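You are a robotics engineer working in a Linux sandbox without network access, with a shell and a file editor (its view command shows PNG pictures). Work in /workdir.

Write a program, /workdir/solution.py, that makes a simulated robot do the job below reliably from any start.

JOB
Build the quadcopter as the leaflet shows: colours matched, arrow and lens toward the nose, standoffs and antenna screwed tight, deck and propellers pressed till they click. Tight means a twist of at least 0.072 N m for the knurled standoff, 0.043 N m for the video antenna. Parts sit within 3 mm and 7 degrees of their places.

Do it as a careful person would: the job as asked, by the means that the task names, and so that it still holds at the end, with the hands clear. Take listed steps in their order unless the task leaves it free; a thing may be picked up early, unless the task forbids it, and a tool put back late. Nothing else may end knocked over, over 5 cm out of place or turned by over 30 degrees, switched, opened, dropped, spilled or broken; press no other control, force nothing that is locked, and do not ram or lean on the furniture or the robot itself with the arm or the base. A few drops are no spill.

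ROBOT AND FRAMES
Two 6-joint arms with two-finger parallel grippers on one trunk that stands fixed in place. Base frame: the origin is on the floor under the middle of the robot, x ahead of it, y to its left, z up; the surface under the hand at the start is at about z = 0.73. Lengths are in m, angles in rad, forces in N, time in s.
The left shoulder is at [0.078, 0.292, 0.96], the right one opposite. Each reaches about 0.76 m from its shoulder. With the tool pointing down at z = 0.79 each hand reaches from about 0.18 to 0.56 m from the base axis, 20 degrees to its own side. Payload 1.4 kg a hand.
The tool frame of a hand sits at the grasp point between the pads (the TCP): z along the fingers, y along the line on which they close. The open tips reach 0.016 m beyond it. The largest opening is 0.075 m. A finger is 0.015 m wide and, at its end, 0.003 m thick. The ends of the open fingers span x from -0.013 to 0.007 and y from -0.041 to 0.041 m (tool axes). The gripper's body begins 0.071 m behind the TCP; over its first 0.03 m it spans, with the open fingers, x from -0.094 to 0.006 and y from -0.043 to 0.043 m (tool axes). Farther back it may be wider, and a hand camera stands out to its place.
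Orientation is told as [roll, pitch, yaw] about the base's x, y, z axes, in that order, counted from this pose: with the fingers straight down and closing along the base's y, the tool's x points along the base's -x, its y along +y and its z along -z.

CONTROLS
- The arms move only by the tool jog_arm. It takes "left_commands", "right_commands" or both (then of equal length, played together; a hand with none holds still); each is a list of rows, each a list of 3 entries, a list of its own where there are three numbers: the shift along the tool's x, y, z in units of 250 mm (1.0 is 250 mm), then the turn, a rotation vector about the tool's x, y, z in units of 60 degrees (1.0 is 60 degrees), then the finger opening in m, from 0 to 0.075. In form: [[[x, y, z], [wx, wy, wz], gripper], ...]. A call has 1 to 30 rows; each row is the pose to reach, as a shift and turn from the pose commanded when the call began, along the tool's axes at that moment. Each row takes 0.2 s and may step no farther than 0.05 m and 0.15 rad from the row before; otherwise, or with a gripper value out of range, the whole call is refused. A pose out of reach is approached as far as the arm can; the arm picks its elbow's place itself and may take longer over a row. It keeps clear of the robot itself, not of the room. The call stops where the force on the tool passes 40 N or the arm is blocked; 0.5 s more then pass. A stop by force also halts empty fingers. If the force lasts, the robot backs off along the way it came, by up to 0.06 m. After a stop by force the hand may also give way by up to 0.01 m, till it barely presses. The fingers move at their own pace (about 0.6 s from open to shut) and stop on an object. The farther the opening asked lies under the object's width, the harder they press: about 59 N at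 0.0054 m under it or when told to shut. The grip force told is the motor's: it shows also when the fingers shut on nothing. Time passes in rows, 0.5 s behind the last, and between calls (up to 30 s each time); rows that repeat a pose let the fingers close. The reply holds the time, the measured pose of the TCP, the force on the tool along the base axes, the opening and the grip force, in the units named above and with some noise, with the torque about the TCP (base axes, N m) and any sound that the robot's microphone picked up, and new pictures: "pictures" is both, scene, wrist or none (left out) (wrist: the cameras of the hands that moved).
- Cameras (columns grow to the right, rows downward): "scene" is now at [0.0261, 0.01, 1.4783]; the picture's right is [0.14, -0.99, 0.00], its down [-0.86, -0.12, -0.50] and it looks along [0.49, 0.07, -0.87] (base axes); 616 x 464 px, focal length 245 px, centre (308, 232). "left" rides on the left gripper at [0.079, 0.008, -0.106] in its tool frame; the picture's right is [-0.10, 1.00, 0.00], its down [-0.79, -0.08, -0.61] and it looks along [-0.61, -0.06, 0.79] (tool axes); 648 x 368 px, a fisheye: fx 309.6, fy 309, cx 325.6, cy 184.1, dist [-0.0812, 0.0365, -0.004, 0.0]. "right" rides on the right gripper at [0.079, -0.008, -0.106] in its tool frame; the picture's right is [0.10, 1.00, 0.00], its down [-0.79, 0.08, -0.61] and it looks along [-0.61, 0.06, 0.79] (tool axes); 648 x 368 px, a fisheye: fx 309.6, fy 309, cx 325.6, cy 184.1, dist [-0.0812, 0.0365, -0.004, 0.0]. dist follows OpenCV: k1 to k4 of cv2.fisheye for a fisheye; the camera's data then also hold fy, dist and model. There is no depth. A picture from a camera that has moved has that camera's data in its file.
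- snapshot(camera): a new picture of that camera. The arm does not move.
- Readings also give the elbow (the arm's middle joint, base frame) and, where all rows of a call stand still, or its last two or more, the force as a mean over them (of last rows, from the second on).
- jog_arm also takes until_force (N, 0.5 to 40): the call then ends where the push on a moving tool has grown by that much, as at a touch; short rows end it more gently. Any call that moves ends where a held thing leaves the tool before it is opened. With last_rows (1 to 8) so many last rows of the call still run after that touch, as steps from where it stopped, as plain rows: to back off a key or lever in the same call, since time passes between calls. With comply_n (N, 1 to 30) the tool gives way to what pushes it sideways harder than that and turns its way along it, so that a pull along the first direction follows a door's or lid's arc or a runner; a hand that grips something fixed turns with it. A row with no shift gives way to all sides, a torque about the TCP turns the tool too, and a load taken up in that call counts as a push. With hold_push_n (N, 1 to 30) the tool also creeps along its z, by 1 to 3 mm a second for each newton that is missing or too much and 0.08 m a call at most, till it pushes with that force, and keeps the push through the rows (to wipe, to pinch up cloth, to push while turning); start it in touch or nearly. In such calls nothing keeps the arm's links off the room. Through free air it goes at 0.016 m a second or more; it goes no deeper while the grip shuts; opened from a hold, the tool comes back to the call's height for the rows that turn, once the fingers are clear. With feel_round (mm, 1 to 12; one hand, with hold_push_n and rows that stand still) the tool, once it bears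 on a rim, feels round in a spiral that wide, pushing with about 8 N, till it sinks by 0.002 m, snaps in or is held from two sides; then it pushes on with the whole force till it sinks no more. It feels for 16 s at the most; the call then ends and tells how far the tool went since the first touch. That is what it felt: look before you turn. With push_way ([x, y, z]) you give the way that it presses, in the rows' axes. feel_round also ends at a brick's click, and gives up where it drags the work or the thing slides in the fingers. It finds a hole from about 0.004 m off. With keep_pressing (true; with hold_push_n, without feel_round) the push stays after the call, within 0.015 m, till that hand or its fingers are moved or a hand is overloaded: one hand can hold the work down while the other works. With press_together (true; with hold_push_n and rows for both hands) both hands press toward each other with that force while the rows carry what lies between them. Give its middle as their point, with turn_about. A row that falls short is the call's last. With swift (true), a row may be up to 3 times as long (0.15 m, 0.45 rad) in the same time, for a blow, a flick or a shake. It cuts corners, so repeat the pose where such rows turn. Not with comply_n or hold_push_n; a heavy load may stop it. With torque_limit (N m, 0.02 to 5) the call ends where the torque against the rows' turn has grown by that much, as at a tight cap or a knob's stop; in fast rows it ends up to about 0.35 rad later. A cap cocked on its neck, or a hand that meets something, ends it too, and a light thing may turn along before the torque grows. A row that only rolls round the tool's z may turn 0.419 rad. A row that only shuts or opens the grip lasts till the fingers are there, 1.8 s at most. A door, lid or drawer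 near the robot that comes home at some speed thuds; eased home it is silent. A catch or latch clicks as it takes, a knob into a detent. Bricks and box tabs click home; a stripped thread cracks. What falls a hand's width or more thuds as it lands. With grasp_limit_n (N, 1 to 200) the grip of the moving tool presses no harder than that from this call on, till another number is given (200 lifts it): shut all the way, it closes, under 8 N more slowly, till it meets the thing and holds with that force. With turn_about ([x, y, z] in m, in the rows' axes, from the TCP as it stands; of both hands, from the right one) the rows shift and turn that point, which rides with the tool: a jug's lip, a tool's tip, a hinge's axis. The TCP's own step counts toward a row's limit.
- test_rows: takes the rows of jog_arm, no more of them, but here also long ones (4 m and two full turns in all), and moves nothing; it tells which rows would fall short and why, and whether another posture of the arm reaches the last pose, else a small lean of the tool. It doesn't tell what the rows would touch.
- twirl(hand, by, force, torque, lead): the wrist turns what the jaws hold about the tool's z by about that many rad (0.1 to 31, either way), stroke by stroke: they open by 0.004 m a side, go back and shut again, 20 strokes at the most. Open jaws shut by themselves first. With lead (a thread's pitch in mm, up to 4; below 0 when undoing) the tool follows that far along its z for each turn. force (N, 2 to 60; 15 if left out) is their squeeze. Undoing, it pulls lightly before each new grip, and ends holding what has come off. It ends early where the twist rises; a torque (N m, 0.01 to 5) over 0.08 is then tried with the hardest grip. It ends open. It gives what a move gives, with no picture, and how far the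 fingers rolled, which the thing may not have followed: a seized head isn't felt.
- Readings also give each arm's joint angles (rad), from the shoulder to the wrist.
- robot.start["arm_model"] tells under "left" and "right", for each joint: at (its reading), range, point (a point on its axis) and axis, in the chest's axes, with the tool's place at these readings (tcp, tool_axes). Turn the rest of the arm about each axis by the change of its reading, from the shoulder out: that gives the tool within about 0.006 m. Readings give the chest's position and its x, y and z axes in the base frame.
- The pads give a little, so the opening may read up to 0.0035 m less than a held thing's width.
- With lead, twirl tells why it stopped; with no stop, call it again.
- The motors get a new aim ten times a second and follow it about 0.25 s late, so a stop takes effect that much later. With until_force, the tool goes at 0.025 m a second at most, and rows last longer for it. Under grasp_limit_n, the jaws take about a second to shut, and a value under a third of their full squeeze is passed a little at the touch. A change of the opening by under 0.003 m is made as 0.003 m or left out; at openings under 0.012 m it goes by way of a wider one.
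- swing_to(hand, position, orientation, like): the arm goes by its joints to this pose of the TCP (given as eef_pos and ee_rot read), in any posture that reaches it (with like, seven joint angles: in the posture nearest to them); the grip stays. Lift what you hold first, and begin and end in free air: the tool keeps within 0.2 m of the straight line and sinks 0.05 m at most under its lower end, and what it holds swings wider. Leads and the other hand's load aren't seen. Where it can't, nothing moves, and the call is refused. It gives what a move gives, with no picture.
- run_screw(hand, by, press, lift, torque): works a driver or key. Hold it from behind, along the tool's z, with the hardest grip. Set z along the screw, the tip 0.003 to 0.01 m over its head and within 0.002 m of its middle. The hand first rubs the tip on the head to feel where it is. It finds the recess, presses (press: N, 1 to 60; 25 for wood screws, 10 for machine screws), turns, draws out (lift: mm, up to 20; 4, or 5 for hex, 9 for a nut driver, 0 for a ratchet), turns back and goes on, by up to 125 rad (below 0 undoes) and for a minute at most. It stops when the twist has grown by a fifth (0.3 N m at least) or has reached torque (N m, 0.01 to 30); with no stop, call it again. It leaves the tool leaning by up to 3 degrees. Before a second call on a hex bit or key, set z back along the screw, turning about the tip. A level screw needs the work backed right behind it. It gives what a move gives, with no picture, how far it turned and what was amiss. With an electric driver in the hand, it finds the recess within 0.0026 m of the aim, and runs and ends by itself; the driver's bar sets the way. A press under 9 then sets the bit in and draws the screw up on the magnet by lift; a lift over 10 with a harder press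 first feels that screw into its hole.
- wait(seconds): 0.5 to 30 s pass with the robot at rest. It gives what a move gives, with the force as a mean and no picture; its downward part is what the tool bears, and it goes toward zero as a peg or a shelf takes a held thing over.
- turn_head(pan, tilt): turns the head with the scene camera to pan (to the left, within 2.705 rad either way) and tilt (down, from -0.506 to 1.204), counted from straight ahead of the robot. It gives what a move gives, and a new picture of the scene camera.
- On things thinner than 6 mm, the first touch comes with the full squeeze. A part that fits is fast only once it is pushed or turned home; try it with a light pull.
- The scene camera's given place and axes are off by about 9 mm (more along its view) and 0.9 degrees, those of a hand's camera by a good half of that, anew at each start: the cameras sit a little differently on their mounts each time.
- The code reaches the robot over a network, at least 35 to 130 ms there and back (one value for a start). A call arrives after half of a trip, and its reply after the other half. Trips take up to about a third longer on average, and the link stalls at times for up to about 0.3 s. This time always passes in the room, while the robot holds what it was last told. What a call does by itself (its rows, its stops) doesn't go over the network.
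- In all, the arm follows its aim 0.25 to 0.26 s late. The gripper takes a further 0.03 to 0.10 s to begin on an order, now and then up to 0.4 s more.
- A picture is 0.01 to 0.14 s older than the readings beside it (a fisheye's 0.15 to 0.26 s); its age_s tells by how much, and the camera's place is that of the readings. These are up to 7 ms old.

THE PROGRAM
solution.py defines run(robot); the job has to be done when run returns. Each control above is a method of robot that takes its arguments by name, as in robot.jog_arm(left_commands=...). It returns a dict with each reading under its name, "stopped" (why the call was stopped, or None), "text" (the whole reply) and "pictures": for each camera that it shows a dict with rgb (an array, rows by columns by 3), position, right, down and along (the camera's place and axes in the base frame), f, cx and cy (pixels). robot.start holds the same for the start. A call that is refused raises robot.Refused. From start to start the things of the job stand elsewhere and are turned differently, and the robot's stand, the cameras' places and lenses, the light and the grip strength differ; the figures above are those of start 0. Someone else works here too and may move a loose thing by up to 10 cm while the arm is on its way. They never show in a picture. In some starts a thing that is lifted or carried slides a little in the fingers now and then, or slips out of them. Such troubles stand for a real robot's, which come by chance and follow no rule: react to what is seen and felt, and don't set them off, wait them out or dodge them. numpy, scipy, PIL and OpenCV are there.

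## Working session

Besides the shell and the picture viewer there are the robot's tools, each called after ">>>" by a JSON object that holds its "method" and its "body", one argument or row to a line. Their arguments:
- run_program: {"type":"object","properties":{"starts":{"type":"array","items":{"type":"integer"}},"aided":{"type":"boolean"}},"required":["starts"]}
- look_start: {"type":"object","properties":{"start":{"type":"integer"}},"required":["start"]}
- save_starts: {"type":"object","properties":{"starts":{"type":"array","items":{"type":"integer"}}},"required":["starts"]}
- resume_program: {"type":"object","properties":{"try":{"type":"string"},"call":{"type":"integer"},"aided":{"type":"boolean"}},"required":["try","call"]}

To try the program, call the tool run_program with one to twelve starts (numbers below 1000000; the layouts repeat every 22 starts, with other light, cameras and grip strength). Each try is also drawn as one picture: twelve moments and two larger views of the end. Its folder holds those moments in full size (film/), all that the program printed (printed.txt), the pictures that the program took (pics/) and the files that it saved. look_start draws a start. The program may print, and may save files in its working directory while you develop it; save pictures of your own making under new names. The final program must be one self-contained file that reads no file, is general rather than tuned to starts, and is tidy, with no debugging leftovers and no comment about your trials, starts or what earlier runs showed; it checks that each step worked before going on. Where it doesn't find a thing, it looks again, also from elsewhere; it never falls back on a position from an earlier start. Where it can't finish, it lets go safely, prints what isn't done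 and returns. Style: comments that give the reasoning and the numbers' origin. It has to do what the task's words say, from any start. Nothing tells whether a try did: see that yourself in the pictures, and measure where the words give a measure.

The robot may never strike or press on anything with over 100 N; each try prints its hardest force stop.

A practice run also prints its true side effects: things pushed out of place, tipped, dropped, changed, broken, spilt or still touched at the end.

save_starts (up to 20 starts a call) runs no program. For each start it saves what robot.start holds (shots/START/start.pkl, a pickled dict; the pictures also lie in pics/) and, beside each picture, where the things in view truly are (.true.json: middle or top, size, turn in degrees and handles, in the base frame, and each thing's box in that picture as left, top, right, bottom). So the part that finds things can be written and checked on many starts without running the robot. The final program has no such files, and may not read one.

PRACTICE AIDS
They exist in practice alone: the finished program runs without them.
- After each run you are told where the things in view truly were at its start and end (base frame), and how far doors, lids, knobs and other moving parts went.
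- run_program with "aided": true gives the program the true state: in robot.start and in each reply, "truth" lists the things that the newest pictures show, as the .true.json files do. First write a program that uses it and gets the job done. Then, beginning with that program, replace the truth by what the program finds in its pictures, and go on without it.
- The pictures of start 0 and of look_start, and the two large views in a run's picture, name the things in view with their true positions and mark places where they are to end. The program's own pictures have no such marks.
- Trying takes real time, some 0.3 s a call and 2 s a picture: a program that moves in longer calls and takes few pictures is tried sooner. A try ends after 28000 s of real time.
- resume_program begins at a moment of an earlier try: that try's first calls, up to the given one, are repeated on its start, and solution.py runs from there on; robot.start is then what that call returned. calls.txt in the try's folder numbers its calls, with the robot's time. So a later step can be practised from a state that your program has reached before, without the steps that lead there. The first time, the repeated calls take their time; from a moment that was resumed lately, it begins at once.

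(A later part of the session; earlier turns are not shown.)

```bash
cd /workdir && cat src/n_build.py
```

```text
# ---------------------------------------------------------------------------
# Building, in the leaflet's order.
# ---------------------------------------------------------------------------

STEPS = ["red arm", "blue arm", "clamp plate", "standoff", "power board", "flight controller", "receiver", "nose camera",
         "antenna", "deck", "battery", "red propeller", "blue propeller"]
# How far these stand above their places till they are pressed or screwed home (mm).
PROUD = {"deck": 1.2, "red propeller": 1.2, "blue propeller": 1.2, "standoff": 3, "antenna": 2}
# For what is screwed: the turn that takes it home (rad; threads of 4 and 3 turns), and the grip (N), the push (N) and
# the twist (N m) of the last stroke. These twists are about 1.5 times what the task asks.
THREADS = {"standoff": (25.5, FULL, 10, 0.1), "antenna": (19.6, 28, 6, 0.07)}
LIGHT = 12  # a grip (N) that slips on a screw that is home, before the frame turns along
# Where a hole may truly be, around where it is seen. The arm lands 0.7 mm off its aim, by chance.
SPOTS = np.stack(np.meshgrid(*[np.arange(-4, 4.1, 0.25) * MM] * 2), axis=-1).reshape(-1, 2)
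ODDS = np.exp(-(SPOTS ** 2).sum(axis=1) / 0.001 ** 2) + 0.05 * np.exp(-(SPOTS ** 2).sum(axis=1) / 0.0028 ** 2)
LANDING = np.exp(-(distances(SPOTS, SPOTS) / 0.0013) ** 2)


class Builder(Handler):
    def note(self, reply):
        """A catch snaps as it takes and pops as it lets go. The one that was heard is the one nearest to a hand."""
        super().note(reply)
        placed = [thing for thing in self.world.things if thing.kind in PRESSED and thing.place]
        for sound in re.findall("snap|click|pop", str(reply.get("heard"))) if placed else []:
            thing = min(placed, key=lambda thing: min(norm(thing.middle - hand.pose[:3, 3]) for hand in self.hands))
            thing.clicked = sound != "pop"
            thing.fast &= thing.clicked
        return reply

    def set_up(self):
        self.world.take_stock(self.survey())
        self.present()

    def undone(self):
        return [kind for kind in STEPS if not all(thing.fast for thing in self.world.all(kind))]

    def build(self):
        """Does step after step. After trouble it looks again and goes on from how things are. Tells whether it got through."""
        for kind in STEPS:
            for _ in range(6 + 5 * KINDS[kind]):
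                if kind in self.undone():
                    self.attempt(self.advance, kind)
            if kind in self.undone():
                return False
        return True

    def attempt(self, step, *arguments):
        try:
            self.recover()
            step(*arguments)
        except Exception as trouble:  # also a refused call; whatever it is, the hands must end safe
            print("Trying again:", trouble)
            self.troubled = True
            return False
        for hand in self.hands:
            hand.arm.wary = 0.0
        return True

    def insist(self, step):
        return any(self.attempt(step) for _ in range(3))

    def advance(self, kind):
        """Puts one thing of that kind in its place and makes it fast."""
        world = self.world
        self.find(world.frame)
        if world.site is None or norm(step_between(world.frame.pose, world.site) * np.repeat([1, 0.1], 3)) > 0.02:
            self.place_frame()
        left = [thing for thing in world.all(kind) if not thing.fast]
        if self.task not in left:
            self.task = min(left, key=lambda thing: (not thing.found, norm(thing.middle - world.frame.middle)))
        thing = self.task
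        self.find(thing)
        if not thing.built:
            self.install(thing)
        if not thing.fast:
            (self.screw if kind in SCREWED else self.press_again)(thing)

    def make_room(self, site):
        loose = self.world.loose()
        for thing, room in zip(loose, list(rooms(self.world, site[None], loose))):
            if room[0] < 0.011:
                self.uncover(thing)
                self.put_aside(thing)

    def place_frame(self):
        """Moves the frame to where it is best built on, unless something is on it already, and clears the table around it."""
        world = self.world
        sites, costs = choose_sites(world)
        stays = costs[0] <= costs.min() + 1 or world.load(world.frame)
        number = None if stays else self.planner(world.frame).onto(sites[1:], costs[1:]).number
        world.site = site = sites[0] if stays else sites[1 + (np.argmin(costs[1:]) if number is None else number)]
        try:
            self.make_room(site)
            if not stays:
                self.set_down(self.fetch(world.frame, site[None]).hand, site)
        finally:
            world.site = None
        world.site = world.frame.pose

    def seats(self, kind):
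        """The free places for that kind: what bears each, and the pose on that."""
        bearer, places, _ = SEATS[kind]
        taken = [thing.middle for thing in self.world.all(kind) if thing.built]
        return [(body, place @ pose(R)) for body in self.world.all(bearer) for place in places for R in spins(kind)
                if all(norm(apply(body.pose @ place, SHAPES[kind].middle) - at) > 0.02 for at in taken)]

    def inspect(self, hand, bearer):
        """Looks at the thing in the hand and at what is to bear it. From over the deck or a motor little of the frame is seen,
        so there it is only the second choice."""
        picture, world = self.look(hand), self.world
        if hand.held:
            self.check_hold(hand, picture)
        if bearer.kind in ("frame", "clamp plate") or not world.follow(bearer, picture, NUDGED):
            self.sight(world.frame, picture)
        if bearer.kind == "clamp plate":
            world.observe(bearer, picture, spread(0.3, 0, 0, 1.5))
        return picture

    def thread(self, hand, bearer, place):
        """Gets the held thing onto its pins or into its socket: lowers it lightly, and if it doesn't sink home,
        lifts it and tries where the hole is likeliest to be after all the tries so far."""
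        thing, lead = hand.held, SEATS[hand.held.kind][2] * MM

        def over(height, aside=(0, 0)):
            return shifted(bearer.pose @ place, (*aside, height)) @ inv(thing.local)

        self.travel(hand, over(lead + 0.022))
        self.inspect(hand, bearer)
        odds, drift = ODDS, np.zeros(2)
        for hop in range(15):
            if hop:
                self.glide(hand, raised(hand.pose, lead + 0.008 - self.offset(thing, bearer, place)[2]), 0.008, free=False)
            if hop % 3 == 2:  # the tries may have dragged the frame, so they tell less after a new look
                self.inspect(hand, bearer)
                odds = odds ** 0.7 * ODDS ** 0.3
            aim = SPOTS[np.argmax(LANDING @ odds)]
            self.close_in(hand, over(lead + 0.005, aim - drift))
            self.glide(hand, over(lead - 0.005, aim - drift), 0.003, free=False)
            landed = self.offset(thing, bearer, place)
            if landed[2] < lead - 0.0013 and self.lower(hand, bearer, place):
                return
            drift += 0.4 * (landed[:2] - aim)
            odds = odds * (1 - 0.85 * np.exp(-(distances(SPOTS, landed[None, :2])[:, 0] / 0.0009) ** 2))
        raise Trouble("the " + thing.kind + " doesn't go on")

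    def offset(self, thing, bearer, place):
        return thing.pose[:3, 3] - (bearer.pose @ place)[:3, 3]

    def lower(self, hand, bearer, place):
        """Lowers the held thing for as long as it follows, the more boldly the farther it is in. Tells whether it got home."""
        thing = hand.held
        lead, rest = SEATS[thing.kind][2] * MM, PROUD.get(thing.kind, 0) * MM
        home = min(rest + 0.003, (rest + lead) / 2 - 0.0006)
        for _ in range(4):
            x, y, before = self.offset(thing, bearer, place)
            aim = shifted(bearer.pose @ place, (x / 2, y / 2, max(2.5 * before - 1.5 * lead - 0.005, rest - 0.004)))
            self.glide(hand, aim @ inv(thing.local), 0.004, free=False)
            height = self.offset(thing, bearer, place)[2]
            if height < home - 0.001 or height > before - 0.0015:
                break
        if home < height < lead - 0.004:
            self.lean_on(hand, 9)
            self.ease(hand)
        return self.offset(thing, bearer, place)[2] < home

    def press(self, hand):
        """Pushes harder and harder till the held thing clicks; deck and propellers do at 11 to 20 N. The push is then taken
        down to a light one, as going back to where the hand stood would pull at the catch."""
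        q = hand.q
        for force in (11, 19, 27, 33):
            if hand.held.clicked or self.lean_on(hand, force, q)["short"] or norm(hand.pose[:3, 3] - hand.pose_at(q)[:3, 3]) > 0.009:
                break
        self.lean_on(hand, 4, q)
        if not hand.held.clicked:
            self.shunned.append((hand.held, hand, hand.pose))

    def press_again(self, thing):
        hand = self.grasp(thing, Planner.at_rest).hand
        self.press(hand)
        self.let_go(hand, thing.place[0])
        if not thing.clicked:
            raise Trouble("the " + thing.kind + " doesn't click")
        self.enter(thing, True)

    def on_screw(self, thing, yaws):
        """The tool's poses, with these headings, for turning the thing."""
        bearer, place = thing.place
        return pose(rot_z(yaws) @ DOWN, apply(bearer.pose @ place, (0, 0, SCREWED[thing.kind] * MM)) + 0.0165 * UP)

    def best_stroke(self, thing, gap):
        """The hand for a screw, and the heading at the start and the length of its longest clockwise stroke."""
        yaws, ground, strokes = np.arange(72) * -5 * DEG, self.world.ground(thing), []
        tools = self.on_screw(thing, yaws)
        cramp = np.minimum(ground.cramp(tools, gap), 8)
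        for hand in self.hands:
            parked = norm(hand.q - hand.arm.parked) < 0.1
            cost = np.minimum(posture(self.world, ground, hand, tools, gap) + cramp + 0.7 * parked, 1e6)
            strokes += [(cost[np.arange(i, i + n + 1) % 72].sum() - 10 * n, hand, yaws[i], n * 5 * DEG) for i in range(72) for n in range(4, 43)]
        cost, *stroke = min(strokes, key=lambda stroke: stroke[0])
        if cost > 1e5:
            raise Trouble("no hand can turn the " + thing.kind)
        return stroke

    def screw(self, thing):
        """Turns the thing home in strokes with a light grip, then tightens it with a firm one. Only the rise of the twist tells
        that it is tight; without that, more strokes follow."""
        needed, squeeze, push, twist = THREADS[thing.kind]
        bearer, hand_width = thing.place[0], PINCHES[thing.kind][0][2] * MM
        gap = hand_width + 2 * SPARE + 0.002
        hand, first, longest = self.best_stroke(thing, gap)
        hand.width, hand.arm.opening = hand_width, gap
        self.park(self.world.other(hand))
        self.travel(hand, raised(self.on_screw(thing, first), 0.03))
        self.inspect(hand, bearer)
        self.close_in(hand, self.on_screw(thing, first))
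        for stroke in range(int(needed / longest) + 12):
            left = needed - thing.turned
            last = left < 0.01
            by = min(0.6, longest) if last else left / np.ceil(left / longest)
            if stroke % 2 or last:
                self.inspect(hand, bearer)
            if norm((hand.pose - self.on_screw(thing, first))[:3, 3]) > 0.0015:
                self.glide(hand, self.on_screw(thing, first), 0.004)
            self.set_fingers(hand, 0, squeeze if last else LIGHT)
            if not self.grips_it(hand):
                thing.miss()
                raise Trouble("the " + thing.kind + " isn't on its thread")
            reply = self.twist(hand, thing, by, push, torque_limit=twist) if last else self.twist(hand, thing, by, 4)
            tight = last and (reply["stopped"] or hand.arm.torque[2] > twist + 0.03)
            thing.turned += -longest if last else by
            self.ease(hand)
            self.set_fingers(hand, gap)
            bearer.loosen(spread(1, 0, 0, 3 if last else 1))
            if tight:
                self.enter(thing, True)
                self.rise(hand, HOVER)
                return
            heading = first - (first - yaw_of(hand.pose @ pose(DOWN)) + 0.5) % (2 * np.pi) + 0.5
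            self.move({hand: hand.joints_for(self.on_screw(thing, np.linspace(heading, first, int(abs(first - heading) / 0.13) + 2)[1:]))})
        raise Trouble("the " + thing.kind + " doesn't get tight")

    def swing_of(self, thing, pictures):
        """How far an arm's motor is seen to the side of its place. The arm swings by up to 4 degrees, about a point next to its stud."""
        seat = thing.place[0].pose @ thing.place[1]
        A = lever(seat[:3, :3] @ (-0.03, 0, 0))
        thing.put(thing.place[0], seat, A @ spread(0.2, 0.1, 0.1, 3) @ A.T)
        for picture in self.world.views(thing, pictures):
            self.world.observe(thing, picture)
        self.present()
        return abs(apply(inv(thing.place[0].pose @ thing.place[1]) @ thing.pose, (MOTOR * MM, 0, 0))[1])

    def square_arms(self):
        """Turning a standoff works the frame round a little, and the arms lag behind. Fingers that close at a motor's right place take it there."""
        pictures = self.look_over()
        for thing in self.world.all("red arm") + self.world.all("blue arm"):
            if self.swing_of(thing, pictures) > 0.0025:
                plan = self.straddle(thing, Planner.crosswise)
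                self.glide(plan.hand, thing.place[0].pose @ thing.place[1] @ plan.grip, 0.003)
                self.set_fingers(plan.hand, 0, LIGHT)
                self.set_fingers(plan.hand, plan.width + 2 * SPARE)
                self.rise(plan.hand, HOVER)
                self.shunned.pop()
                self.enter(thing, True)

    def twist(self, hand, thing, by, force, **options):
        """Clockwise about the screw's axis, which the pads have centred."""
        axis = apply(inv(hand.pose), self.on_screw(thing, 0.0)[:3, 3]) * (1, 0, 1)
        about, turns = pose(None, apply(hand.pose, axis)), np.linspace(0, -by, int(by / (0.06 if options else 0.13)) + 2)[1:]
        poses = about @ pose(rot_z(turns)) @ inv(about) @ hand.pose
        if options:  # the push mustn't count as twist
            self.lean_on(hand, force)
        return self.push_along(hand, poses, force, **options)

    def install(self, thing):
        seats = self.seats(thing.kind)
        plan = self.fetch(thing, np.array([bearer.pose @ place for bearer, place in seats]))
        hand, thing.place, thing.turned, thing.clicked = plan.hand, seats[plan.number], 0.0, False
        self.shunned.append((thing, hand, plan.goal @ plan.grip))
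        self.thread(hand, *thing.place)
        self.shunned.pop()
        thing.stud = 5.0  # a standoff that went on is surely the right way up
        if thing.kind in PRESSED:
            self.press(hand)
        self.let_go(hand, thing.place[0])
        if thing.clicked:
            self.enter(thing, True)
            return
        thing.loosen(spread(1, 1, 1.5, 1.5))
        picture = self.inspect(hand, thing.place[0])
        self.sight(thing, picture)
        if not self.sits(thing, *thing.place):
            raise Trouble("the " + thing.kind + " doesn't sit right")
        self.enter(thing, thing.kind not in PROUD)
        self.world.observe(thing, picture)

    def sits(self, thing, bearer, place):
        """Whether the thing is seen in that place. One picture tells heights only to about 2 mm."""
        middle = pose(None, thing.shape.middle)
        seats = raised(bearer.pose @ place @ pose(spins(thing.kind)), PROUD.get(thing.kind, 0) * MM)
        seat = max(seats, key=lambda seat: (seat * thing.pose)[:3, :3].sum())
        miss = step_between(thing.pose @ middle, seat @ middle)
        free = thing.kind in SCREWED or thing.kind.endswith("propeller")  # to turn about its z
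        turn = angle_between(thing.pose[:3, 2], seat[:3, 2]) if free else norm(miss[3:])
        return norm(miss[:3] * (1, 1, 0.65)) < 0.0035 and turn < 6.5 * DEG

    def enter(self, thing, fast):
        """Takes the thing as built in."""
        bearer, place = thing.place
        if thing.kind == "clamp plate":  # it is the same in each quarter turn, and must pass the frame's heading on to the boards
            place = pose(None, place[:3, 3])
        spin = yaw_of(inv(bearer.pose @ place) @ thing.pose) * thing.kind.endswith("propeller")
        thing.put(bearer, raised(bearer.pose @ place @ pose(rot_z(spin)), (not fast) * PROUD.get(thing.kind, 0) * MM), spread(0.3, 0.2, 0.3, 1.5))
        thing.found, thing.built, thing.fast = True, True, fast

    def review(self, pictures, chart):
        """A thing that has left the fingers over its place may have dropped into it."""
        super().review(pictures, chart)
        thing = self.task
        if thing and thing.place and not thing.built:
            bearer, place = thing.place
            turns = np.arange(0, np.pi, 0.2) if thing.kind.endswith("propeller") else [0]
            poses = [raised(bearer.pose @ place @ pose(rot_z(a)), PROUD.get(thing.kind, 0) * MM) for a in turns]
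            quality = self.world.choose(thing, poses, spread(1.5, 3, 3, 5), pictures, 1.0, max(GOOD, thing.quality * thing.found))
            if quality:
                thing.found, thing.quality = True, quality
            self.present()
            if thing.found and self.sits(thing, bearer, place):
                self.enter(thing, thing.kind not in PROUD)

    def look_over(self):
        """Pictures of the quadcopter from three sides."""
        world = self.world
        pictures = self.look_around(world.frame.middle)
        if not sum(world.follow(world.frame, picture, NUDGED) for picture in pictures):
            world.frame.found = False
            self.find(world.frame)
            raise Trouble("the quadcopter has moved")
        return pictures

    def confirm(self):
        """A last look at the things that lie loose in their places. One that is gone counts as not built in."""
        world, pictures = self.world, self.look_over()
        for thing in world.all("receiver") + world.all("nose camera") + world.all("battery"):
            views = world.views(thing, pictures)
            if len(views) > 1 and not sum(world.follow(thing, picture, STILL) for picture in views):
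                thing.found = thing.built = thing.fast = False
        self.present()

    def withdraw(self):
        for hand in self.hands:
            self.park(hand)


def run(robot):
    builder = Builder(robot)
    if builder.insist(builder.set_up) and builder.build() and builder.insist(builder.confirm):
        builder.build()
    builder.insist(builder.withdraw)
    print("Not done: " + ", ".join(builder.undone()) if builder.undone() else "The quadcopter is built.")
```

```bash
cd /workdir && cat src/m_handle.py src/k_plan.py
```

```text
# ---------------------------------------------------------------------------
# Picking things up and setting them down.
# ---------------------------------------------------------------------------

NUDGED = spread(4, 0, 0, 3)  # how far a touch may push a thing on the table


class Handler(Driver):
    def __init__(self, robot):
        super().__init__(robot)
        self.shunned = []  # grips that have failed: the thing, the hand and the tool's pose
        self.task = None  # the thing that is being built in
        self.troubled = False
        self.sweeps = 0  # how often the whole table has been looked over again

    def planner(self, thing, *gone):
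        return Planner(self.world, thing, [(hand, T) for other, hand, T in self.shunned if other is thing], gone)

    def sight(self, thing, picture):
        """Makes sure that the thing lies about where it is believed to, and faces the way that it seemed to from afar."""
        quality = self.world.follow(thing, picture, NUDGED)
        if quality < SURE and thing.kind in ("flight controller", "nose camera", "receiver"):
            turns = self.world.turns_of(thing, thing.pose)
            quality = self.world.choose(thing, turns, spread(2, 0.5, 1, 5), [picture], 1.0, max(quality + 0.1, GOOD)) or quality
        if not quality:
            thing.miss()
            raise Trouble("the " + thing.kind + " isn't where it was")
        if thing.kind == "standoff":
            self.world.tell_ends(thing, [picture])

    def grips_it(self, hand):
        return hand.width - 0.006 < hand.gap < hand.width + 0.003

    def slip(self, hand):
        """How a thing may slide between the pads: mostly downward, and turning the more the farther its weight hangs out."""
        thing, across, pad = hand.held, hand.pose[:3, 1], apply(hand.pose, PAD_MIDDLE)
        down, out = UP - across * across[2], norm((apply(thing.pose, centre_of_mass(thing.shape)) - pad)[:2])
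        slides = np.outer(down, down) * 0.003 ** 2 + (np.eye(3) - np.outer(across, across)) * 0.001 ** 2
        turns = np.outer(across, across) * (min(2 + 0.4 * out / MM, 8) * DEG) ** 2
        A = lever(thing.pose[:3, 3] - pad)
        return A @ (block_diag(slides, turns) + spread(0.2, 0.2, 0.5, 0.5)) @ A.T

    def check_hold(self, hand, picture):
        """Makes sure that the thing is still in the fingers, and finds out whether it has slid or swung. It is often
        too dark there to be seen well, so it counts as unmoved unless another pose fits clearly better."""
        thing, world = hand.held, self.world
        if not self.grips_it(hand):
            raise Trouble("the " + thing.kind + " has slipped out")
        if thing.kind.endswith("propeller"):  # it is held by its round hub
            thing.loosen(twice(thing.pose[:3, :3]) @ spread(0, 0, 0, 5) @ twice(thing.pose[:3, :3]).T)
        slip, pad = self.slip(hand), hand.pose @ pose(None, PAD_MIDDLE)
        quality = world.observe(thing, picture, slip, GOOD + 0.05).quality
        if quality < GOOD + 0.05:
            poses = [pad @ pose(rot_y(a * DEG)) @ inv(pad) @ thing.pose for a in (0, -20, 20, -40, 40, -65, 65)]
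            if thing.kind.endswith("propeller"):
                poses += [thing.pose @ pose(rot_z(a * DEG)) for a in (-10, 10, -20, 20, -32, 32, -45, 45)]
            if not world.choose(thing, poses, 4 * slip, [picture], 1.0, max(quality + 0.2, FAIR)) and quality < 0.2:
                raise Trouble("the " + thing.kind + " isn't in the fingers as it was")

    def opening_at(self, T, width):
        """As wide as there is room for, since the arm now and then lands 3 or 4 mm off its aim."""
        spares = SPARE + np.arange(4) * 0.0015
        gaps = np.minimum(width + 2 * spares, WIDEST)
        return gaps[np.argmin(self.world.ground().cramp(np.tile(T, (len(gaps), 1, 1)), gaps) - spares / 0.01)]

    def easiest(self, planner):
        """The easiest way to get at the thing: a grip, or else a rake, if it is loose and has no good grip where it lies."""
        thing, grip = planner.thing, planner.at_rest()
        loose = thing.kind != "antenna" and not any(other.built or other is self.world.frame for other in self.world.overlapping(thing))
        rake = planner.rake() if loose and grip.cost > 13 else Plan()
        return rake if rake.cost < grip.cost + 8 else grip

    def clear_way(self, thing, cost):
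        """Puts aside a neighbour without which the thing is much easier to get at. Tells whether there was one."""
        near = [other for other in self.world.loose() if norm(other.middle - thing.middle) < 0.2]
        for other in sorted(near, key=lambda other: -other.middle[2]):
            if other not in [thing] + self.world.overlapping(thing) and self.easiest(self.planner(thing, other)).cost < cost - 15:
                self.put_aside(other)
                return True
        return False

    def approach(self, thing, weigh):
        """Hovers over the thing as weigh(planner) plans to grip it, and returns that plan."""
        for _ in range(9):
            planner, planned = self.planner(thing), thing.pose
            plan = self.easiest(planner)
            if thing is self.task and plan.cost > 40 and self.clear_way(thing, plan.cost):
                continue
            plan = plan if plan.width == 0 else weigh(planner)
            if not np.isfinite(plan.cost):
                thing.found = thing.built  # another look may show more room
                raise Trouble("no grip fits the " + thing.kind)
            hand = plan.hand
            self.park(self.world.other(hand))
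            hand.arm.opening = self.opening_at(planned @ plan.grip, plan.width) if plan.width else RAKE_GAP
            self.travel(hand, raised(planned @ plan.grip, HOVER))
            self.sight(thing, self.look(hand))
            change = step_between(planned @ plan.grip, thing.pose @ plan.grip)
            if norm(change[:3]) < 0.005 and norm(change[3:]) < 8 * DEG:
                if plan.width:
                    return plan
                self.rake(hand, thing, plan.grip, plan.goal[:3, 3] - planned[:3, 3])
        raise Trouble("the " + thing.kind + " can't be got at")

    def rake(self, hand, thing, grip, by):
        """A light push keeps the fingers down. The thing may turn or stay behind, so it is then looked for anew."""
        T = thing.pose @ grip
        self.shunned.append((thing, hand, T))
        self.close_in(hand, raised(T, 0.015))
        self.descend(hand, T, 0.002)
        start = pose(T[:3, :3], hand.pose[:3, 3])
        self.lean_on(hand, 2)
        thing.local, thing.found = shifted(thing.pose, by), False
        self.push_along(hand, straight(start, shifted(start, by), 0.005), 2)
        self.ease(hand)
        self.rise(hand, HOVER)
        self.find(thing)

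    def straddle(self, thing, weigh):
        """Brings the open fingers down on either side of the thing. The grip counts as failed till the caller knows better."""
        plan = self.approach(thing, weigh)
        hand, T = plan.hand, thing.pose @ plan.grip
        # What is too flat to be held above the table is held with the fingertips on it.
        flat = apply(T, SKIN[:, :3])[:, 2].min() < TABLE + 0.0013
        x, y, z = apply(T, [(x, y, 0.016) for x in (-0.007, 0, 0.006) for y in np.linspace(-0.5, 0.5, 9) * plan.width]).T
        self.shunned.append((thing, hand, T))
        self.close_in(hand, raised(T, np.clip((heights(thing.shape, thing.pose, x, y)[0] - z).max() + 0.003, 0.008, 0.022)))
        if self.descend(hand, raised(T, -0.0015 * flat), 0.0015 + 0.001 * flat) > 0.003 + 0.0015 * flat:
            raise Trouble("a finger met something at the " + thing.kind)
        hand.width = plan.width
        return plan

    def grasp(self, thing, weigh):
        plan = self.straddle(thing, weigh)
        hand = plan.hand
        self.set_fingers(hand, 0)
        if not self.grips_it(hand):
            self.set_fingers(hand, plan.width + 2 * SPARE)
            if not thing.built:
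                thing.miss()
            raise Trouble("the fingers missed the " + thing.kind)
        self.shunned.pop()
        # The pads have centred the thing and squared it.
        thing.attach(hand)
        contact = apply(plan.grip, PAD_MIDDLE)
        R = swing(thing.local[:3, :3] @ plan.grip[:3, 1], np.array([0, 1.0, 0])) @ thing.local[:3, :3]
        thing.local = pose(R, apply(thing.local, contact) * (1, 0, 1) - R @ contact)
        thing.loosen(spread(0.8, 0.3, 1, 1.5))
        hand.held = thing
        return plan

    def pick(self, thing, weigh):
        plan = self.grasp(thing, weigh)
        self.rise(plan.hand, HOVER)
        if not self.grips_it(plan.hand):
            raise Trouble("the " + thing.kind + " has slipped out")
        return plan

    def let_go(self, hand, onto=None):
        """Takes the push off, opens the fingers a little and lifts them off."""
        thing, hand.held = hand.held, None
        thing.attach(onto)
        self.ease(hand)
        self.open_up(hand, hand.width + 2 * RELEASE + 0.002)
        self.rise(hand, HOVER)

    def open_up(self, hand, opening):
        """Fingers that have slid down over the walls of a pocket hold on to these; then they open farther."""
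        for _ in range(3):
            self.set_fingers(hand, opening)
            if hand.gap < opening + 0.0004 or hand.arm.squeeze < 2:
                break
            opening = hand.gap + 0.004

    def set_down(self, hand, goal):
        thing = hand.held
        self.travel(hand, raised(goal, HOVER) @ inv(thing.local))
        self.check_hold(hand, self.look(hand))
        self.shunned.append((thing, hand, goal @ inv(thing.local)))
        self.close_in(hand, raised(goal, 0.007) @ inv(thing.local))
        if self.descend(hand, raised(goal, -0.002) @ inv(thing.local), 0.003) > 0.012:
            raise Trouble("the " + thing.kind + " doesn't get down to the table")
        self.shunned.pop()
        self.let_go(hand)
        thing.loosen(spread(1, 1.5, 2, 2))
        self.world.lay(thing)
        self.sight(thing, self.look(hand))

    def put_aside(self, thing):
        plan = self.pick(thing, Planner.aside)
        self.set_down(plan.hand, plan.goal)

    def uncover(self, thing):
        for other in self.world.overlapping(thing):
            if other in self.world.loose() and self.world.bottom(other) > self.world.bottom(thing):
                self.put_aside(other)

    def fetch(self, thing, targets):
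        """Takes the thing in a grip that suits one of the targets, setting it down on the way as needed."""
        self.uncover(thing)
        for _ in range(5):
            plan = self.pick(thing, lambda planner: planner.onto(targets))
            if plan.number is not None:
                return plan
            self.set_down(plan.hand, plan.goal)
        raise Trouble("no grip takes the " + thing.kind + " to its place")

    def recover(self):
        """After trouble: ends with both hands empty and above all things."""
        for hand in self.hands if self.troubled else []:
            thing = hand.held
            if thing and (thing.built or not self.grips_it(hand)):
                hand.held, thing.found = None, thing.built
                thing.attach(thing.place[0] if thing.built else None)
            if not hand.held and not hand.arm.opening:
                self.open_up(hand, hand.gap + 2 * SPARE)
            if hand.pose[2, 3] < TABLE + 0.1:
                self.rise(hand, HOVER)
            if hand.held:
                self.lay_down(hand)
        self.troubled = False

    def lay_down(self, hand):
        """Sets down what the hand holds at a free spot, however it hangs; failing that, right where it is."""
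        thing = hand.held
        with suppress(Trouble):
            plan = self.planner(thing).from_hand(hand)
            if np.isfinite(plan.cost):
                self.set_down(hand, plan.goal)
        if hand.held and self.grips_it(hand):
            points, ground = np.vstack([apply(thing.pose, thing.shape.points), apply(hand.pose, SKIN[:, :3])]), self.world.ground(thing)
            with suppress(Trouble):
                self.descend(hand, raised(hand.pose, (TABLE + ground.top[ground.cells(points)] * 1e-4 - points[:, 2]).max()), 0.003)
        if hand.held:
            self.let_go(hand)
            thing.found = False

    def look_around(self, at):
        """Pictures of a place on the table in three different postures, from 0.18 m or as near as a hand gets."""
        at, world = np.r_[at[:2], TABLE], self.world
        yaws, leans, ranges = (v.ravel() for v in np.meshgrid(np.arange(24) * 15 * DEG, np.array([15, 0, -15, -30, -45]) * DEG, [0.18, 0.26, 0.34]))
        turns = rot_z(yaws) @ rot_y(leans) @ DOWN
        tools, ground = pose(turns, at - ranges[:, None] * turns[:, :, 2]), world.ground()
        cramp = ground.cramp(tools, 0.04) + leaning(tools) + (ranges - 0.18) / 0.02
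        costs = {hand: cramp + posture(world, ground, hand, tools, 0.04) for hand in self.hands}
        hand, pictures = min(costs, key=lambda hand: np.minimum(np.sort(costs[hand])[:20], 30).sum()), []
        self.park(world.other(hand))
        hand.arm.opening, cost = 0.04, costs[hand]
        while len(pictures) < 3 and np.isfinite(cost.min()):
            self.travel(hand, tools[cost.argmin()])
            pictures.append(self.look(hand))
            cost = cost + 8 * np.maximum(1 - np.abs(wrap(yaws - yaws[cost.argmin()])) / (80 * DEG), 0)
        return pictures

    def look_everywhere(self, shift=0.0):
        for hand in self.hands:
            self.park(hand)
            hand.arm.opening = WIDEST
        pictures = [picture.develop() for picture in self.survey(shift)]
        self.review(pictures, Chart(pictures))

    def look_at(self, at):
        pictures = self.look_around(at)
        if pictures:
            self.review(pictures, Chart(pictures, at[:2] - 0.22, at[:2] + 0.22))

    def review(self, pictures, chart):
        self.world.review(pictures, chart)
        self.present()

    def find(self, thing):
        """Looks for a missing thing: where it last was, under things that don't lie flat, all over the table,
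        and closely at the places that looked most like it."""
        world = self.world
        if not thing.found and thing.quality:
            self.look_at(thing.middle)
        for other in world.known(world.frame):
            if not thing.found and not thing.quality and world.propped(other):
                at = other.middle
                self.put_aside(other)
                self.look_at(at)
        if not thing.found:
            self.sweeps += 1
            self.look_everywhere(0.03 * (-1) ** (self.sweeps + 1))
        for at in thing.hints:
            if not thing.found:
                self.look_at(at)
        if not thing.found:
            self.task = None if thing is self.task else self.task  # others of its kind go first
            raise Trouble("the " + thing.kind + " is nowhere to be seen")


# ---------------------------------------------------------------------------
< truncated lines 296-364 >
...LF[0] + 0.125 - at[..., 0].min(axis=1), 0) / 0.012) ** 2
    keep = np.r_[0, np.flatnonzero(cost < 16)]
    sites, cost, things = sites[keep], cost[keep], world.known(world.frame)
    for thing, room in zip(things, rooms(world, sites, things)):
        if thing.kind in FIXED + ("antenna",):
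            cost += np.where(room < 0.006, np.inf, 3 * np.maximum(1 - room / (0.08 if thing is world.leaflet else 0.03), 0) ** 2)
        else:
            cost += np.clip((0.03 - room) / 0.018, 0, 1) ** 2 * 1.5
    chosen = [0]
    for i in best_few(cost, 3000):
        if len(chosen) < 12 and all(abs(wrap(yaw_of(sites[i]) - yaw_of(sites[k]))) > 15 * DEG for k in chosen[1:]):
            chosen.append(i)
    return sites[chosen], cost[chosen]


def rakes():
    """The tool's poses, leaning every way, that have the lowest fingertip at the origin; and the hand's skin at each."""
    turns = np.array([rot_z(a * np.pi / 12) @ rot_y(-lean * DEG) @ rot_z(b * np.pi / 4) @ DOWN
                      for lean in (10, 25, 37, 46, 52, 57) for a in range(24) for b in range(8)])
    skin = (SKIN[:, :3] + np.outer(SKIN[:, 3], (0, RAKE_GAP / 2, 0))) @ turns.transpose(0, 2, 1)
    heights = np.where(SKIN[:, 4] < 0.012, skin[..., 2], np.inf)
    lowest = (heights < heights.min(axis=1, keepdims=True) + 0.001)[..., None]
    tips = (skin * lowest).sum(axis=1) / lowest.sum(axis=1)
    keep = (skin[..., 2] - tips[:, 2:]).min(axis=1) > -0.015
    return pose(turns, -tips)[keep], (skin - tips[:, None])[keep].astype(np.float32)


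RAKE_GAP, RAKE_LENGTHS = 0.012, [4, 6, 9, 12]  # m, cm
RAKES, RAKE_SKIN = rakes()


class Plan:
    def __init__(self, cost=np.inf, hand=None, grip=None, width=None, goal=None, number=None):
        """goal: where this grip takes the thing; number: which of the targets that is, or None for a stop on the way."""
        self.cost, self.hand, self.grip, self.width, self.goal, self.number = cost, hand, grip, width, goal, number


class Planner:
    """Weighs all the grips on one thing."""

    def __init__(self, world, thing, shunned=(), gone=()):
        """shunned: (hand, tool pose) that have failed; gone: things to leave out of account."""
        self.world, self.thing, self.shunned = world, thing, shunned
        self.grips, self.widths, self.costs = grips(thing.kind)
        self.ground = world.ground(thing, *gone)

    @cached_property
    def starts(self):
        """Each hand's costs of the grips on the thing where it lies."""
        own = self.costs + self.alone(self.thing.pose)
        return {hand: self.reach(hand, self.thing.pose[None], own, SPARE)[0] for hand in self.world.hands}

    def alone(self, T):
        """The costs that the thing's own shape and its tilt give the grips."""
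        tools, middle = T @ self.grips, apply(T, self.thing.shape.middle)[:2]
        cost = leaning(tools)
        i = np.flatnonzero(np.isfinite(cost) & (self.thing.parent not in self.world.hands))
        cost[i] += 0.3 * Ground([(self.thing.shape, T)], middle - 0.15, middle + 0.15).cramp(tools[i], self.widths[i] + 2 * SPARE)
        return cost

    def posture(self, hand, tools, gaps, push=0):
        cost = np.concatenate([posture(self.world, self.ground, hand, tools[k:k + 4000], gaps[k:k + 4000], push)
                               for k in range(0, len(tools) + 1, 4000)])
        for failed, T in self.shunned:
            if failed is hand:
                near = (np.linalg.norm(tools[:, :3, 3] - T[:3, 3], axis=1) < 0.04) * (tools[:, :3, :3] * T[:3, :3]).sum(axis=(1, 2))
                cost += 4 * np.exp((near - 3) / 0.15)
        return cost

    def reach(self, hand, poses, costs, spare, within=np.inf, push=0):
        """The costs, with those of taking each grip on the thing at each of the poses. The best postures have their
        room checked first, and no more once they can't come within so much of the best."""
        i = np.flatnonzero(np.isfinite(costs))
        tools, gaps = (poses[:, None] @ self.grips[i]).reshape(-1, 4, 4), np.tile(self.widths[i], len(poses)) + 2 * spare
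        rough = np.tile(costs[i], len(poses)) + self.posture(hand, tools, gaps, push)
        order, full = best_few(rough, 15000), np.full(len(rough), np.inf)
        for k in range(0, len(order), 500):
            j = order[k:k + 500]
            if full.min() + within < rough[j[0]]:
                break
            full[j] = rough[j] + self.ground.cramp(tools[j], gaps[j])
        result = np.full((len(poses), len(costs)), np.inf)
        result[:, i] = full.reshape(len(poses), len(i))
        return result

    def sampled(self, poses, costs, spare, among=800):
        """Each hand's costs at the poses, for a sample of the better grips only."""
        few = {hand: np.where(np.isin(np.arange(len(some)), best_few(some, among)[::7]), some, np.inf) for hand, some in costs.items()}
        return {hand: self.reach(hand, poses, some, spare) for hand, some in few.items()}

    def best(self, costs, goals, numbers):
        """The cheapest plan, from each hand's costs by goal and grip."""
        hand = min(costs, key=lambda hand: costs[hand].min())
        k, g = np.unravel_index(costs[hand].argmin(), costs[hand].shape)
        return Plan(costs[hand][k, g], hand, self.grips[g], self.widths[g], goals[k], numbers[k])

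    def stops(self, R):
        """Poses for the thing, so turned, at a few free places away from where the quadcopter is built, and their costs.
        The best places have room around them and are in easy reach of both hands."""
        world, ground, shape = self.world, self.ground, self.thing.shape
        turns = pose(rot_z(np.arange(12) * np.pi / 6)) @ resting(shape, R)
        outlines = shape.points[shape.rank < 80 / len(shape.rank)] @ turns[:, :3, :3].transpose(0, 2, 1) + turns[:, None, :3, 3]
        at = np.stack(np.meshgrid(np.arange(0.25, 0.7, 0.01), np.arange(-0.55, 0.55, 0.01), TABLE), axis=-1).reshape(-1, 3)
        free = ground.room(apply(world.site, FOOTPRINT) if world.site is not None else None, world.table)
        at = at[free[ground.cells(at)] > 0.01]
        room = np.stack([free[ground.cells(at[:, None] + outline)].min(axis=1) for outline in outlines], axis=1)
        reach = np.abs(distances(at[:, :2], np.array([hand.arm.base[:2] for hand in world.hands])) - 0.37)
        cost = ((reach.min(axis=1) / 0.1) ** 2 + reach.max(axis=1) / 0.15 + (np.maximum(SHELF[0] + 0.19 - at[:, 0], 0) / 0.05) ** 2
                + np.linalg.norm(at - self.thing.middle, axis=1))
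        cost = np.where(room > 0.008, cost[:, None] + np.maximum(0.05 - room, 0) / 0.02, np.inf)
        spots, left = [], cost.min(axis=1)
        while len(spots) < 7 and np.isfinite(left).any():
            spots.append(left.argmin())
            left[np.linalg.norm(at - at[spots[-1]], axis=1) < 0.07] = np.inf
        i, k = np.nonzero(np.isfinite(cost[spots]))
        return shifted(turns[k], at[spots][i]), (cost[spots][i, k] - cost.min(initial=99)) / 2

    def by_way_of(self, R, ends):
        """The best plan to set the thing down so turned. ends: each hand's costs of the grips at the targets."""
        stops, awkward = self.stops(R)
        if not len(stops):
            return Plan()
        own = self.alone(stops[0])
        # Where no grip leads on to a target, a stop that is more upright and nearer is still a step ahead.
        onward = np.full(len(stops), 25 + 10 * np.arccos(np.clip(R[2, 2], -1, 1))) if ends else np.zeros(len(stops))
        for costs in self.sampled(stops, {hand: costs + own for hand, costs in ends.items()}, SPARE).values():
            onward = np.minimum(onward, costs.min(axis=1))
        there = self.sampled(stops, {hand: costs + own for hand, costs in self.starts.items()}, RELEASE)
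        return self.best({hand: costs + (onward + awkward)[:, None] + 3 for hand, costs in there.items()}, stops, [None] * len(stops))

    def rests(self):
        """The ways in which the thing can lie, each as near to its present turn as its symmetry allows."""
        return [max(R @ spins(self.thing.kind), key=lambda R: R[2] @ self.thing.pose[2, :3]) for R in rests(self.thing.kind)]

    def aside(self):
        """A plan to put the thing out of the way as it lies."""
        return self.by_way_of(max(self.rests(), key=lambda R: R[2] @ self.thing.pose[2, :3]), {})

    def from_hand(self, hand):
        """A plan to set down what the hand already holds, in any way that it can lie."""
        self.grips, self.widths, self.costs = inv(self.thing.local)[None], np.array([hand.width]), np.zeros(1)
        self.starts = {hand: self.costs}
        plan = min((self.by_way_of(R, {}) for R in self.rests()), key=lambda plan: plan.cost)
        return plan if np.isfinite(plan.cost) else self.by_way_of(self.thing.pose[:3, :3], {})

    def onto(self, targets, extra=0):
        """A plan to take the thing to one of the targets, or a step toward it."""
        own = self.alone(targets[0])
        if self.thing.kind in SCREWED:
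            own[:-24] = np.inf
        extra, push = np.reshape(extra, (-1, 1)), 22 * (self.thing.kind in PRESSED)
        direct = {hand: self.reach(hand, targets, start + own, RELEASE, 0, push) + extra for hand, start in self.starts.items()}
        plan = self.best(direct, targets, range(len(targets)))
        if plan.cost > 12:
            ends = {hand: (self.reach(hand, targets, self.costs + own, RELEASE, 1, push) + extra).min(axis=0) for hand in self.starts}
            for k, R in enumerate(self.rests()):
                if k == 1:  # from here on, a grip that sets the thing upright somewhere is good enough
                    righting = self.costs + self.alone(raised(resting(self.thing.shape, rests(self.thing.kind)[0]), TABLE)) + 8
                    ends = {hand: np.minimum(costs, righting) for hand, costs in ends.items()}
                if R[2, 2] > min(self.thing.pose[2, 2], 0.9) - 0.3 and plan.cost > 12 + 12 * (k > 0):
                    plan = min(plan, self.by_way_of(R, ends), key=lambda plan: plan.cost)
        return plan

    def at_rest(self):
        """A plan to grip the thing and leave it where it is."""
        return self.best({hand: costs[None] for hand, costs in self.starts.items()}, [self.thing.pose], [0])

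    def crosswise(self):
        """A plan to grip a motor arm by its motor, with the fingers closing across the arm."""
        unfit = np.where((self.widths > 0.02) & (np.abs(self.grips[:, 1, 1]) > 0.9), 0, np.inf)
        return self.best({hand: (costs + unfit)[None] for hand, costs in self.starts.items()}, [self.thing.pose], [0])

    def ways_out(self):
        """Straight ways on which the thing can slide, by direction and length, and the costs of gripping it at their ends."""
        thing, table = self.thing, self.world.table[:2]
        ways = (rot_z(np.arange(16) * np.pi / 8)[:, None, :, 0] * np.c_[RAKE_LENGTHS] * 0.01).reshape(-1, 3)
        outline = apply(thing.pose, thing.shape.points[thing.shape.rank < 150 / len(thing.shape.rank)])
        swept = outline + ways[:, None, None] * np.linspace(0.1, 1.1, 21)[:, None, None]
        blocked = (self.ground.top[self.ground.cells(swept)] * 1e-4 + TABLE > swept[..., 2] + 0.0015).mean(axis=(1, 2)) > 0.002
        ends = thing.middle[:2] + ways[:, :2]
        inside = (SHAPES["table"].high[:2] - np.abs(ends - table)).min(axis=1)
        # Where there is no grip yet, nearer to the hands' best reach and farther from the edge is still a step ahead.
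        reach = np.abs(distances(ends, np.array([hand.arm.base[:2] for hand in self.world.hands])) - 0.37).min(axis=1)
        cost = 12 + reach / 0.015 + np.maximum(0.1 - inside, 0) / 0.005
        own = self.costs + self.alone(thing.pose)
        for costs in self.sampled(shifted(thing.pose, ways), dict.fromkeys(self.world.hands, own), SPARE, 3000).values():
            cost = np.minimum(cost, costs.min(axis=1) + reach / 0.05)
        return ways.reshape(16, 4, 3), np.where(blocked | (inside < 0.02), np.inf, cost).reshape(16, 4)

    def hooks(self, way):
        """Tool poses at which the fingers reach down behind the thing, to draw it along that way, and their costs: the
        farther they would have to rise to slip over it, also when they land up to 6 mm short, and the more nearly they
        bear in line with its weight, the better."""
        shape, T = self.thing.shape, self.thing.pose
        weight, near = apply(T, centre_of_mass(shape)), SKIN[:, 4] < 0.03
        own = Ground([(shape, T)], weight[:2] - 0.2, weight[:2] + 0.2)
        spots = np.r_[weight[:2], TABLE] - np.outer(np.arange(-0.01, shape.radius + 0.025, 0.002), way)
        lifts = np.stack([own.top[own.cells(RAKE_SKIN[:, near] + spot)] * np.float32(1e-4) - RAKE_SKIN[:, near, 2] for spot in spots], axis=1)
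        lift = np.maximum(lifts.max(axis=2), 0.002)
        short = np.stack([np.pad(lift, ((0, 0), (k, 0)), "edge")[:, :len(spots)] for k in range(11)])
        cost = np.tensordot((4, 4, 3, 1), np.exp((short - np.maximum.accumulate(short[::-1])[::-1])[:4] / 0.003), 1)
        i, j = np.nonzero((cost < 8.5) & (np.arange(len(spots)) <= (cost - 2 * spots @ way / 0.01).argmin(axis=1)[:, None]))
        bearing = lifts[i, j - 4] > lift[i, j - 4, None] - 0.001
        aside = np.abs((np.cross(RAKE_SKIN[i][:, near], way)[..., 2] * bearing).sum(axis=1)) / np.maximum(bearing.sum(axis=1), 1)
        at = spots[j] + lift[i, j, None] * UP
        clear = own.passes(RAKE_SKIN[i][:, ~near] + at[:, None], 0 * SKIN[~near, 4]) > 1
        digging = np.maximum(RAKES[i, :3, 2] @ way, 0)  # a finger that points the way jams against the table
        return shifted(RAKES[i], at)[clear], (2 * cost[i, j] + aside / 0.003 + 2 * (1 + RAKES[i, 2, 2]) + 25 * digging)[clear]

    def rake(self):
        """A plan to draw the thing along the table with the fingers behind it. They reach farther so than any grip
        does, as the hand can lie over on its side, and they need little room."""
        plan, (ways, onward) = Plan(), self.ways_out()
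        for k in best_few(onward.min(axis=1), 7):
            tools, awkward = self.hooks(unit(ways[k, 0]))
            for hand in self.world.hands:
                cost = awkward + self.posture(hand, tools, np.full(len(tools), RAKE_GAP))
                i = best_few(cost, 1000)
                cost = cost[i] + self.ground.cramp(tools[i], RAKE_GAP)
                for T, first in zip(tools[i[best_few(cost, 15)]], np.sort(cost)):
                    path = shifted(T, np.outer(np.arange(1, 13) * 0.01, unit(ways[k, 0])))
                    worst = np.maximum.accumulate(posture(self.world, self.ground, hand, path, RAKE_GAP) / 2 + self.ground.cramp(path, RAKE_GAP))
                    total = first + worst[np.array(RAKE_LENGTHS) - 1] + onward[k]
                    if total.min() < plan.cost:
                        plan = Plan(total.min(), hand, inv(self.thing.pose) @ T, 0.0, shifted(self.thing.pose, ways[k, total.argmin()]))
        return plan
```

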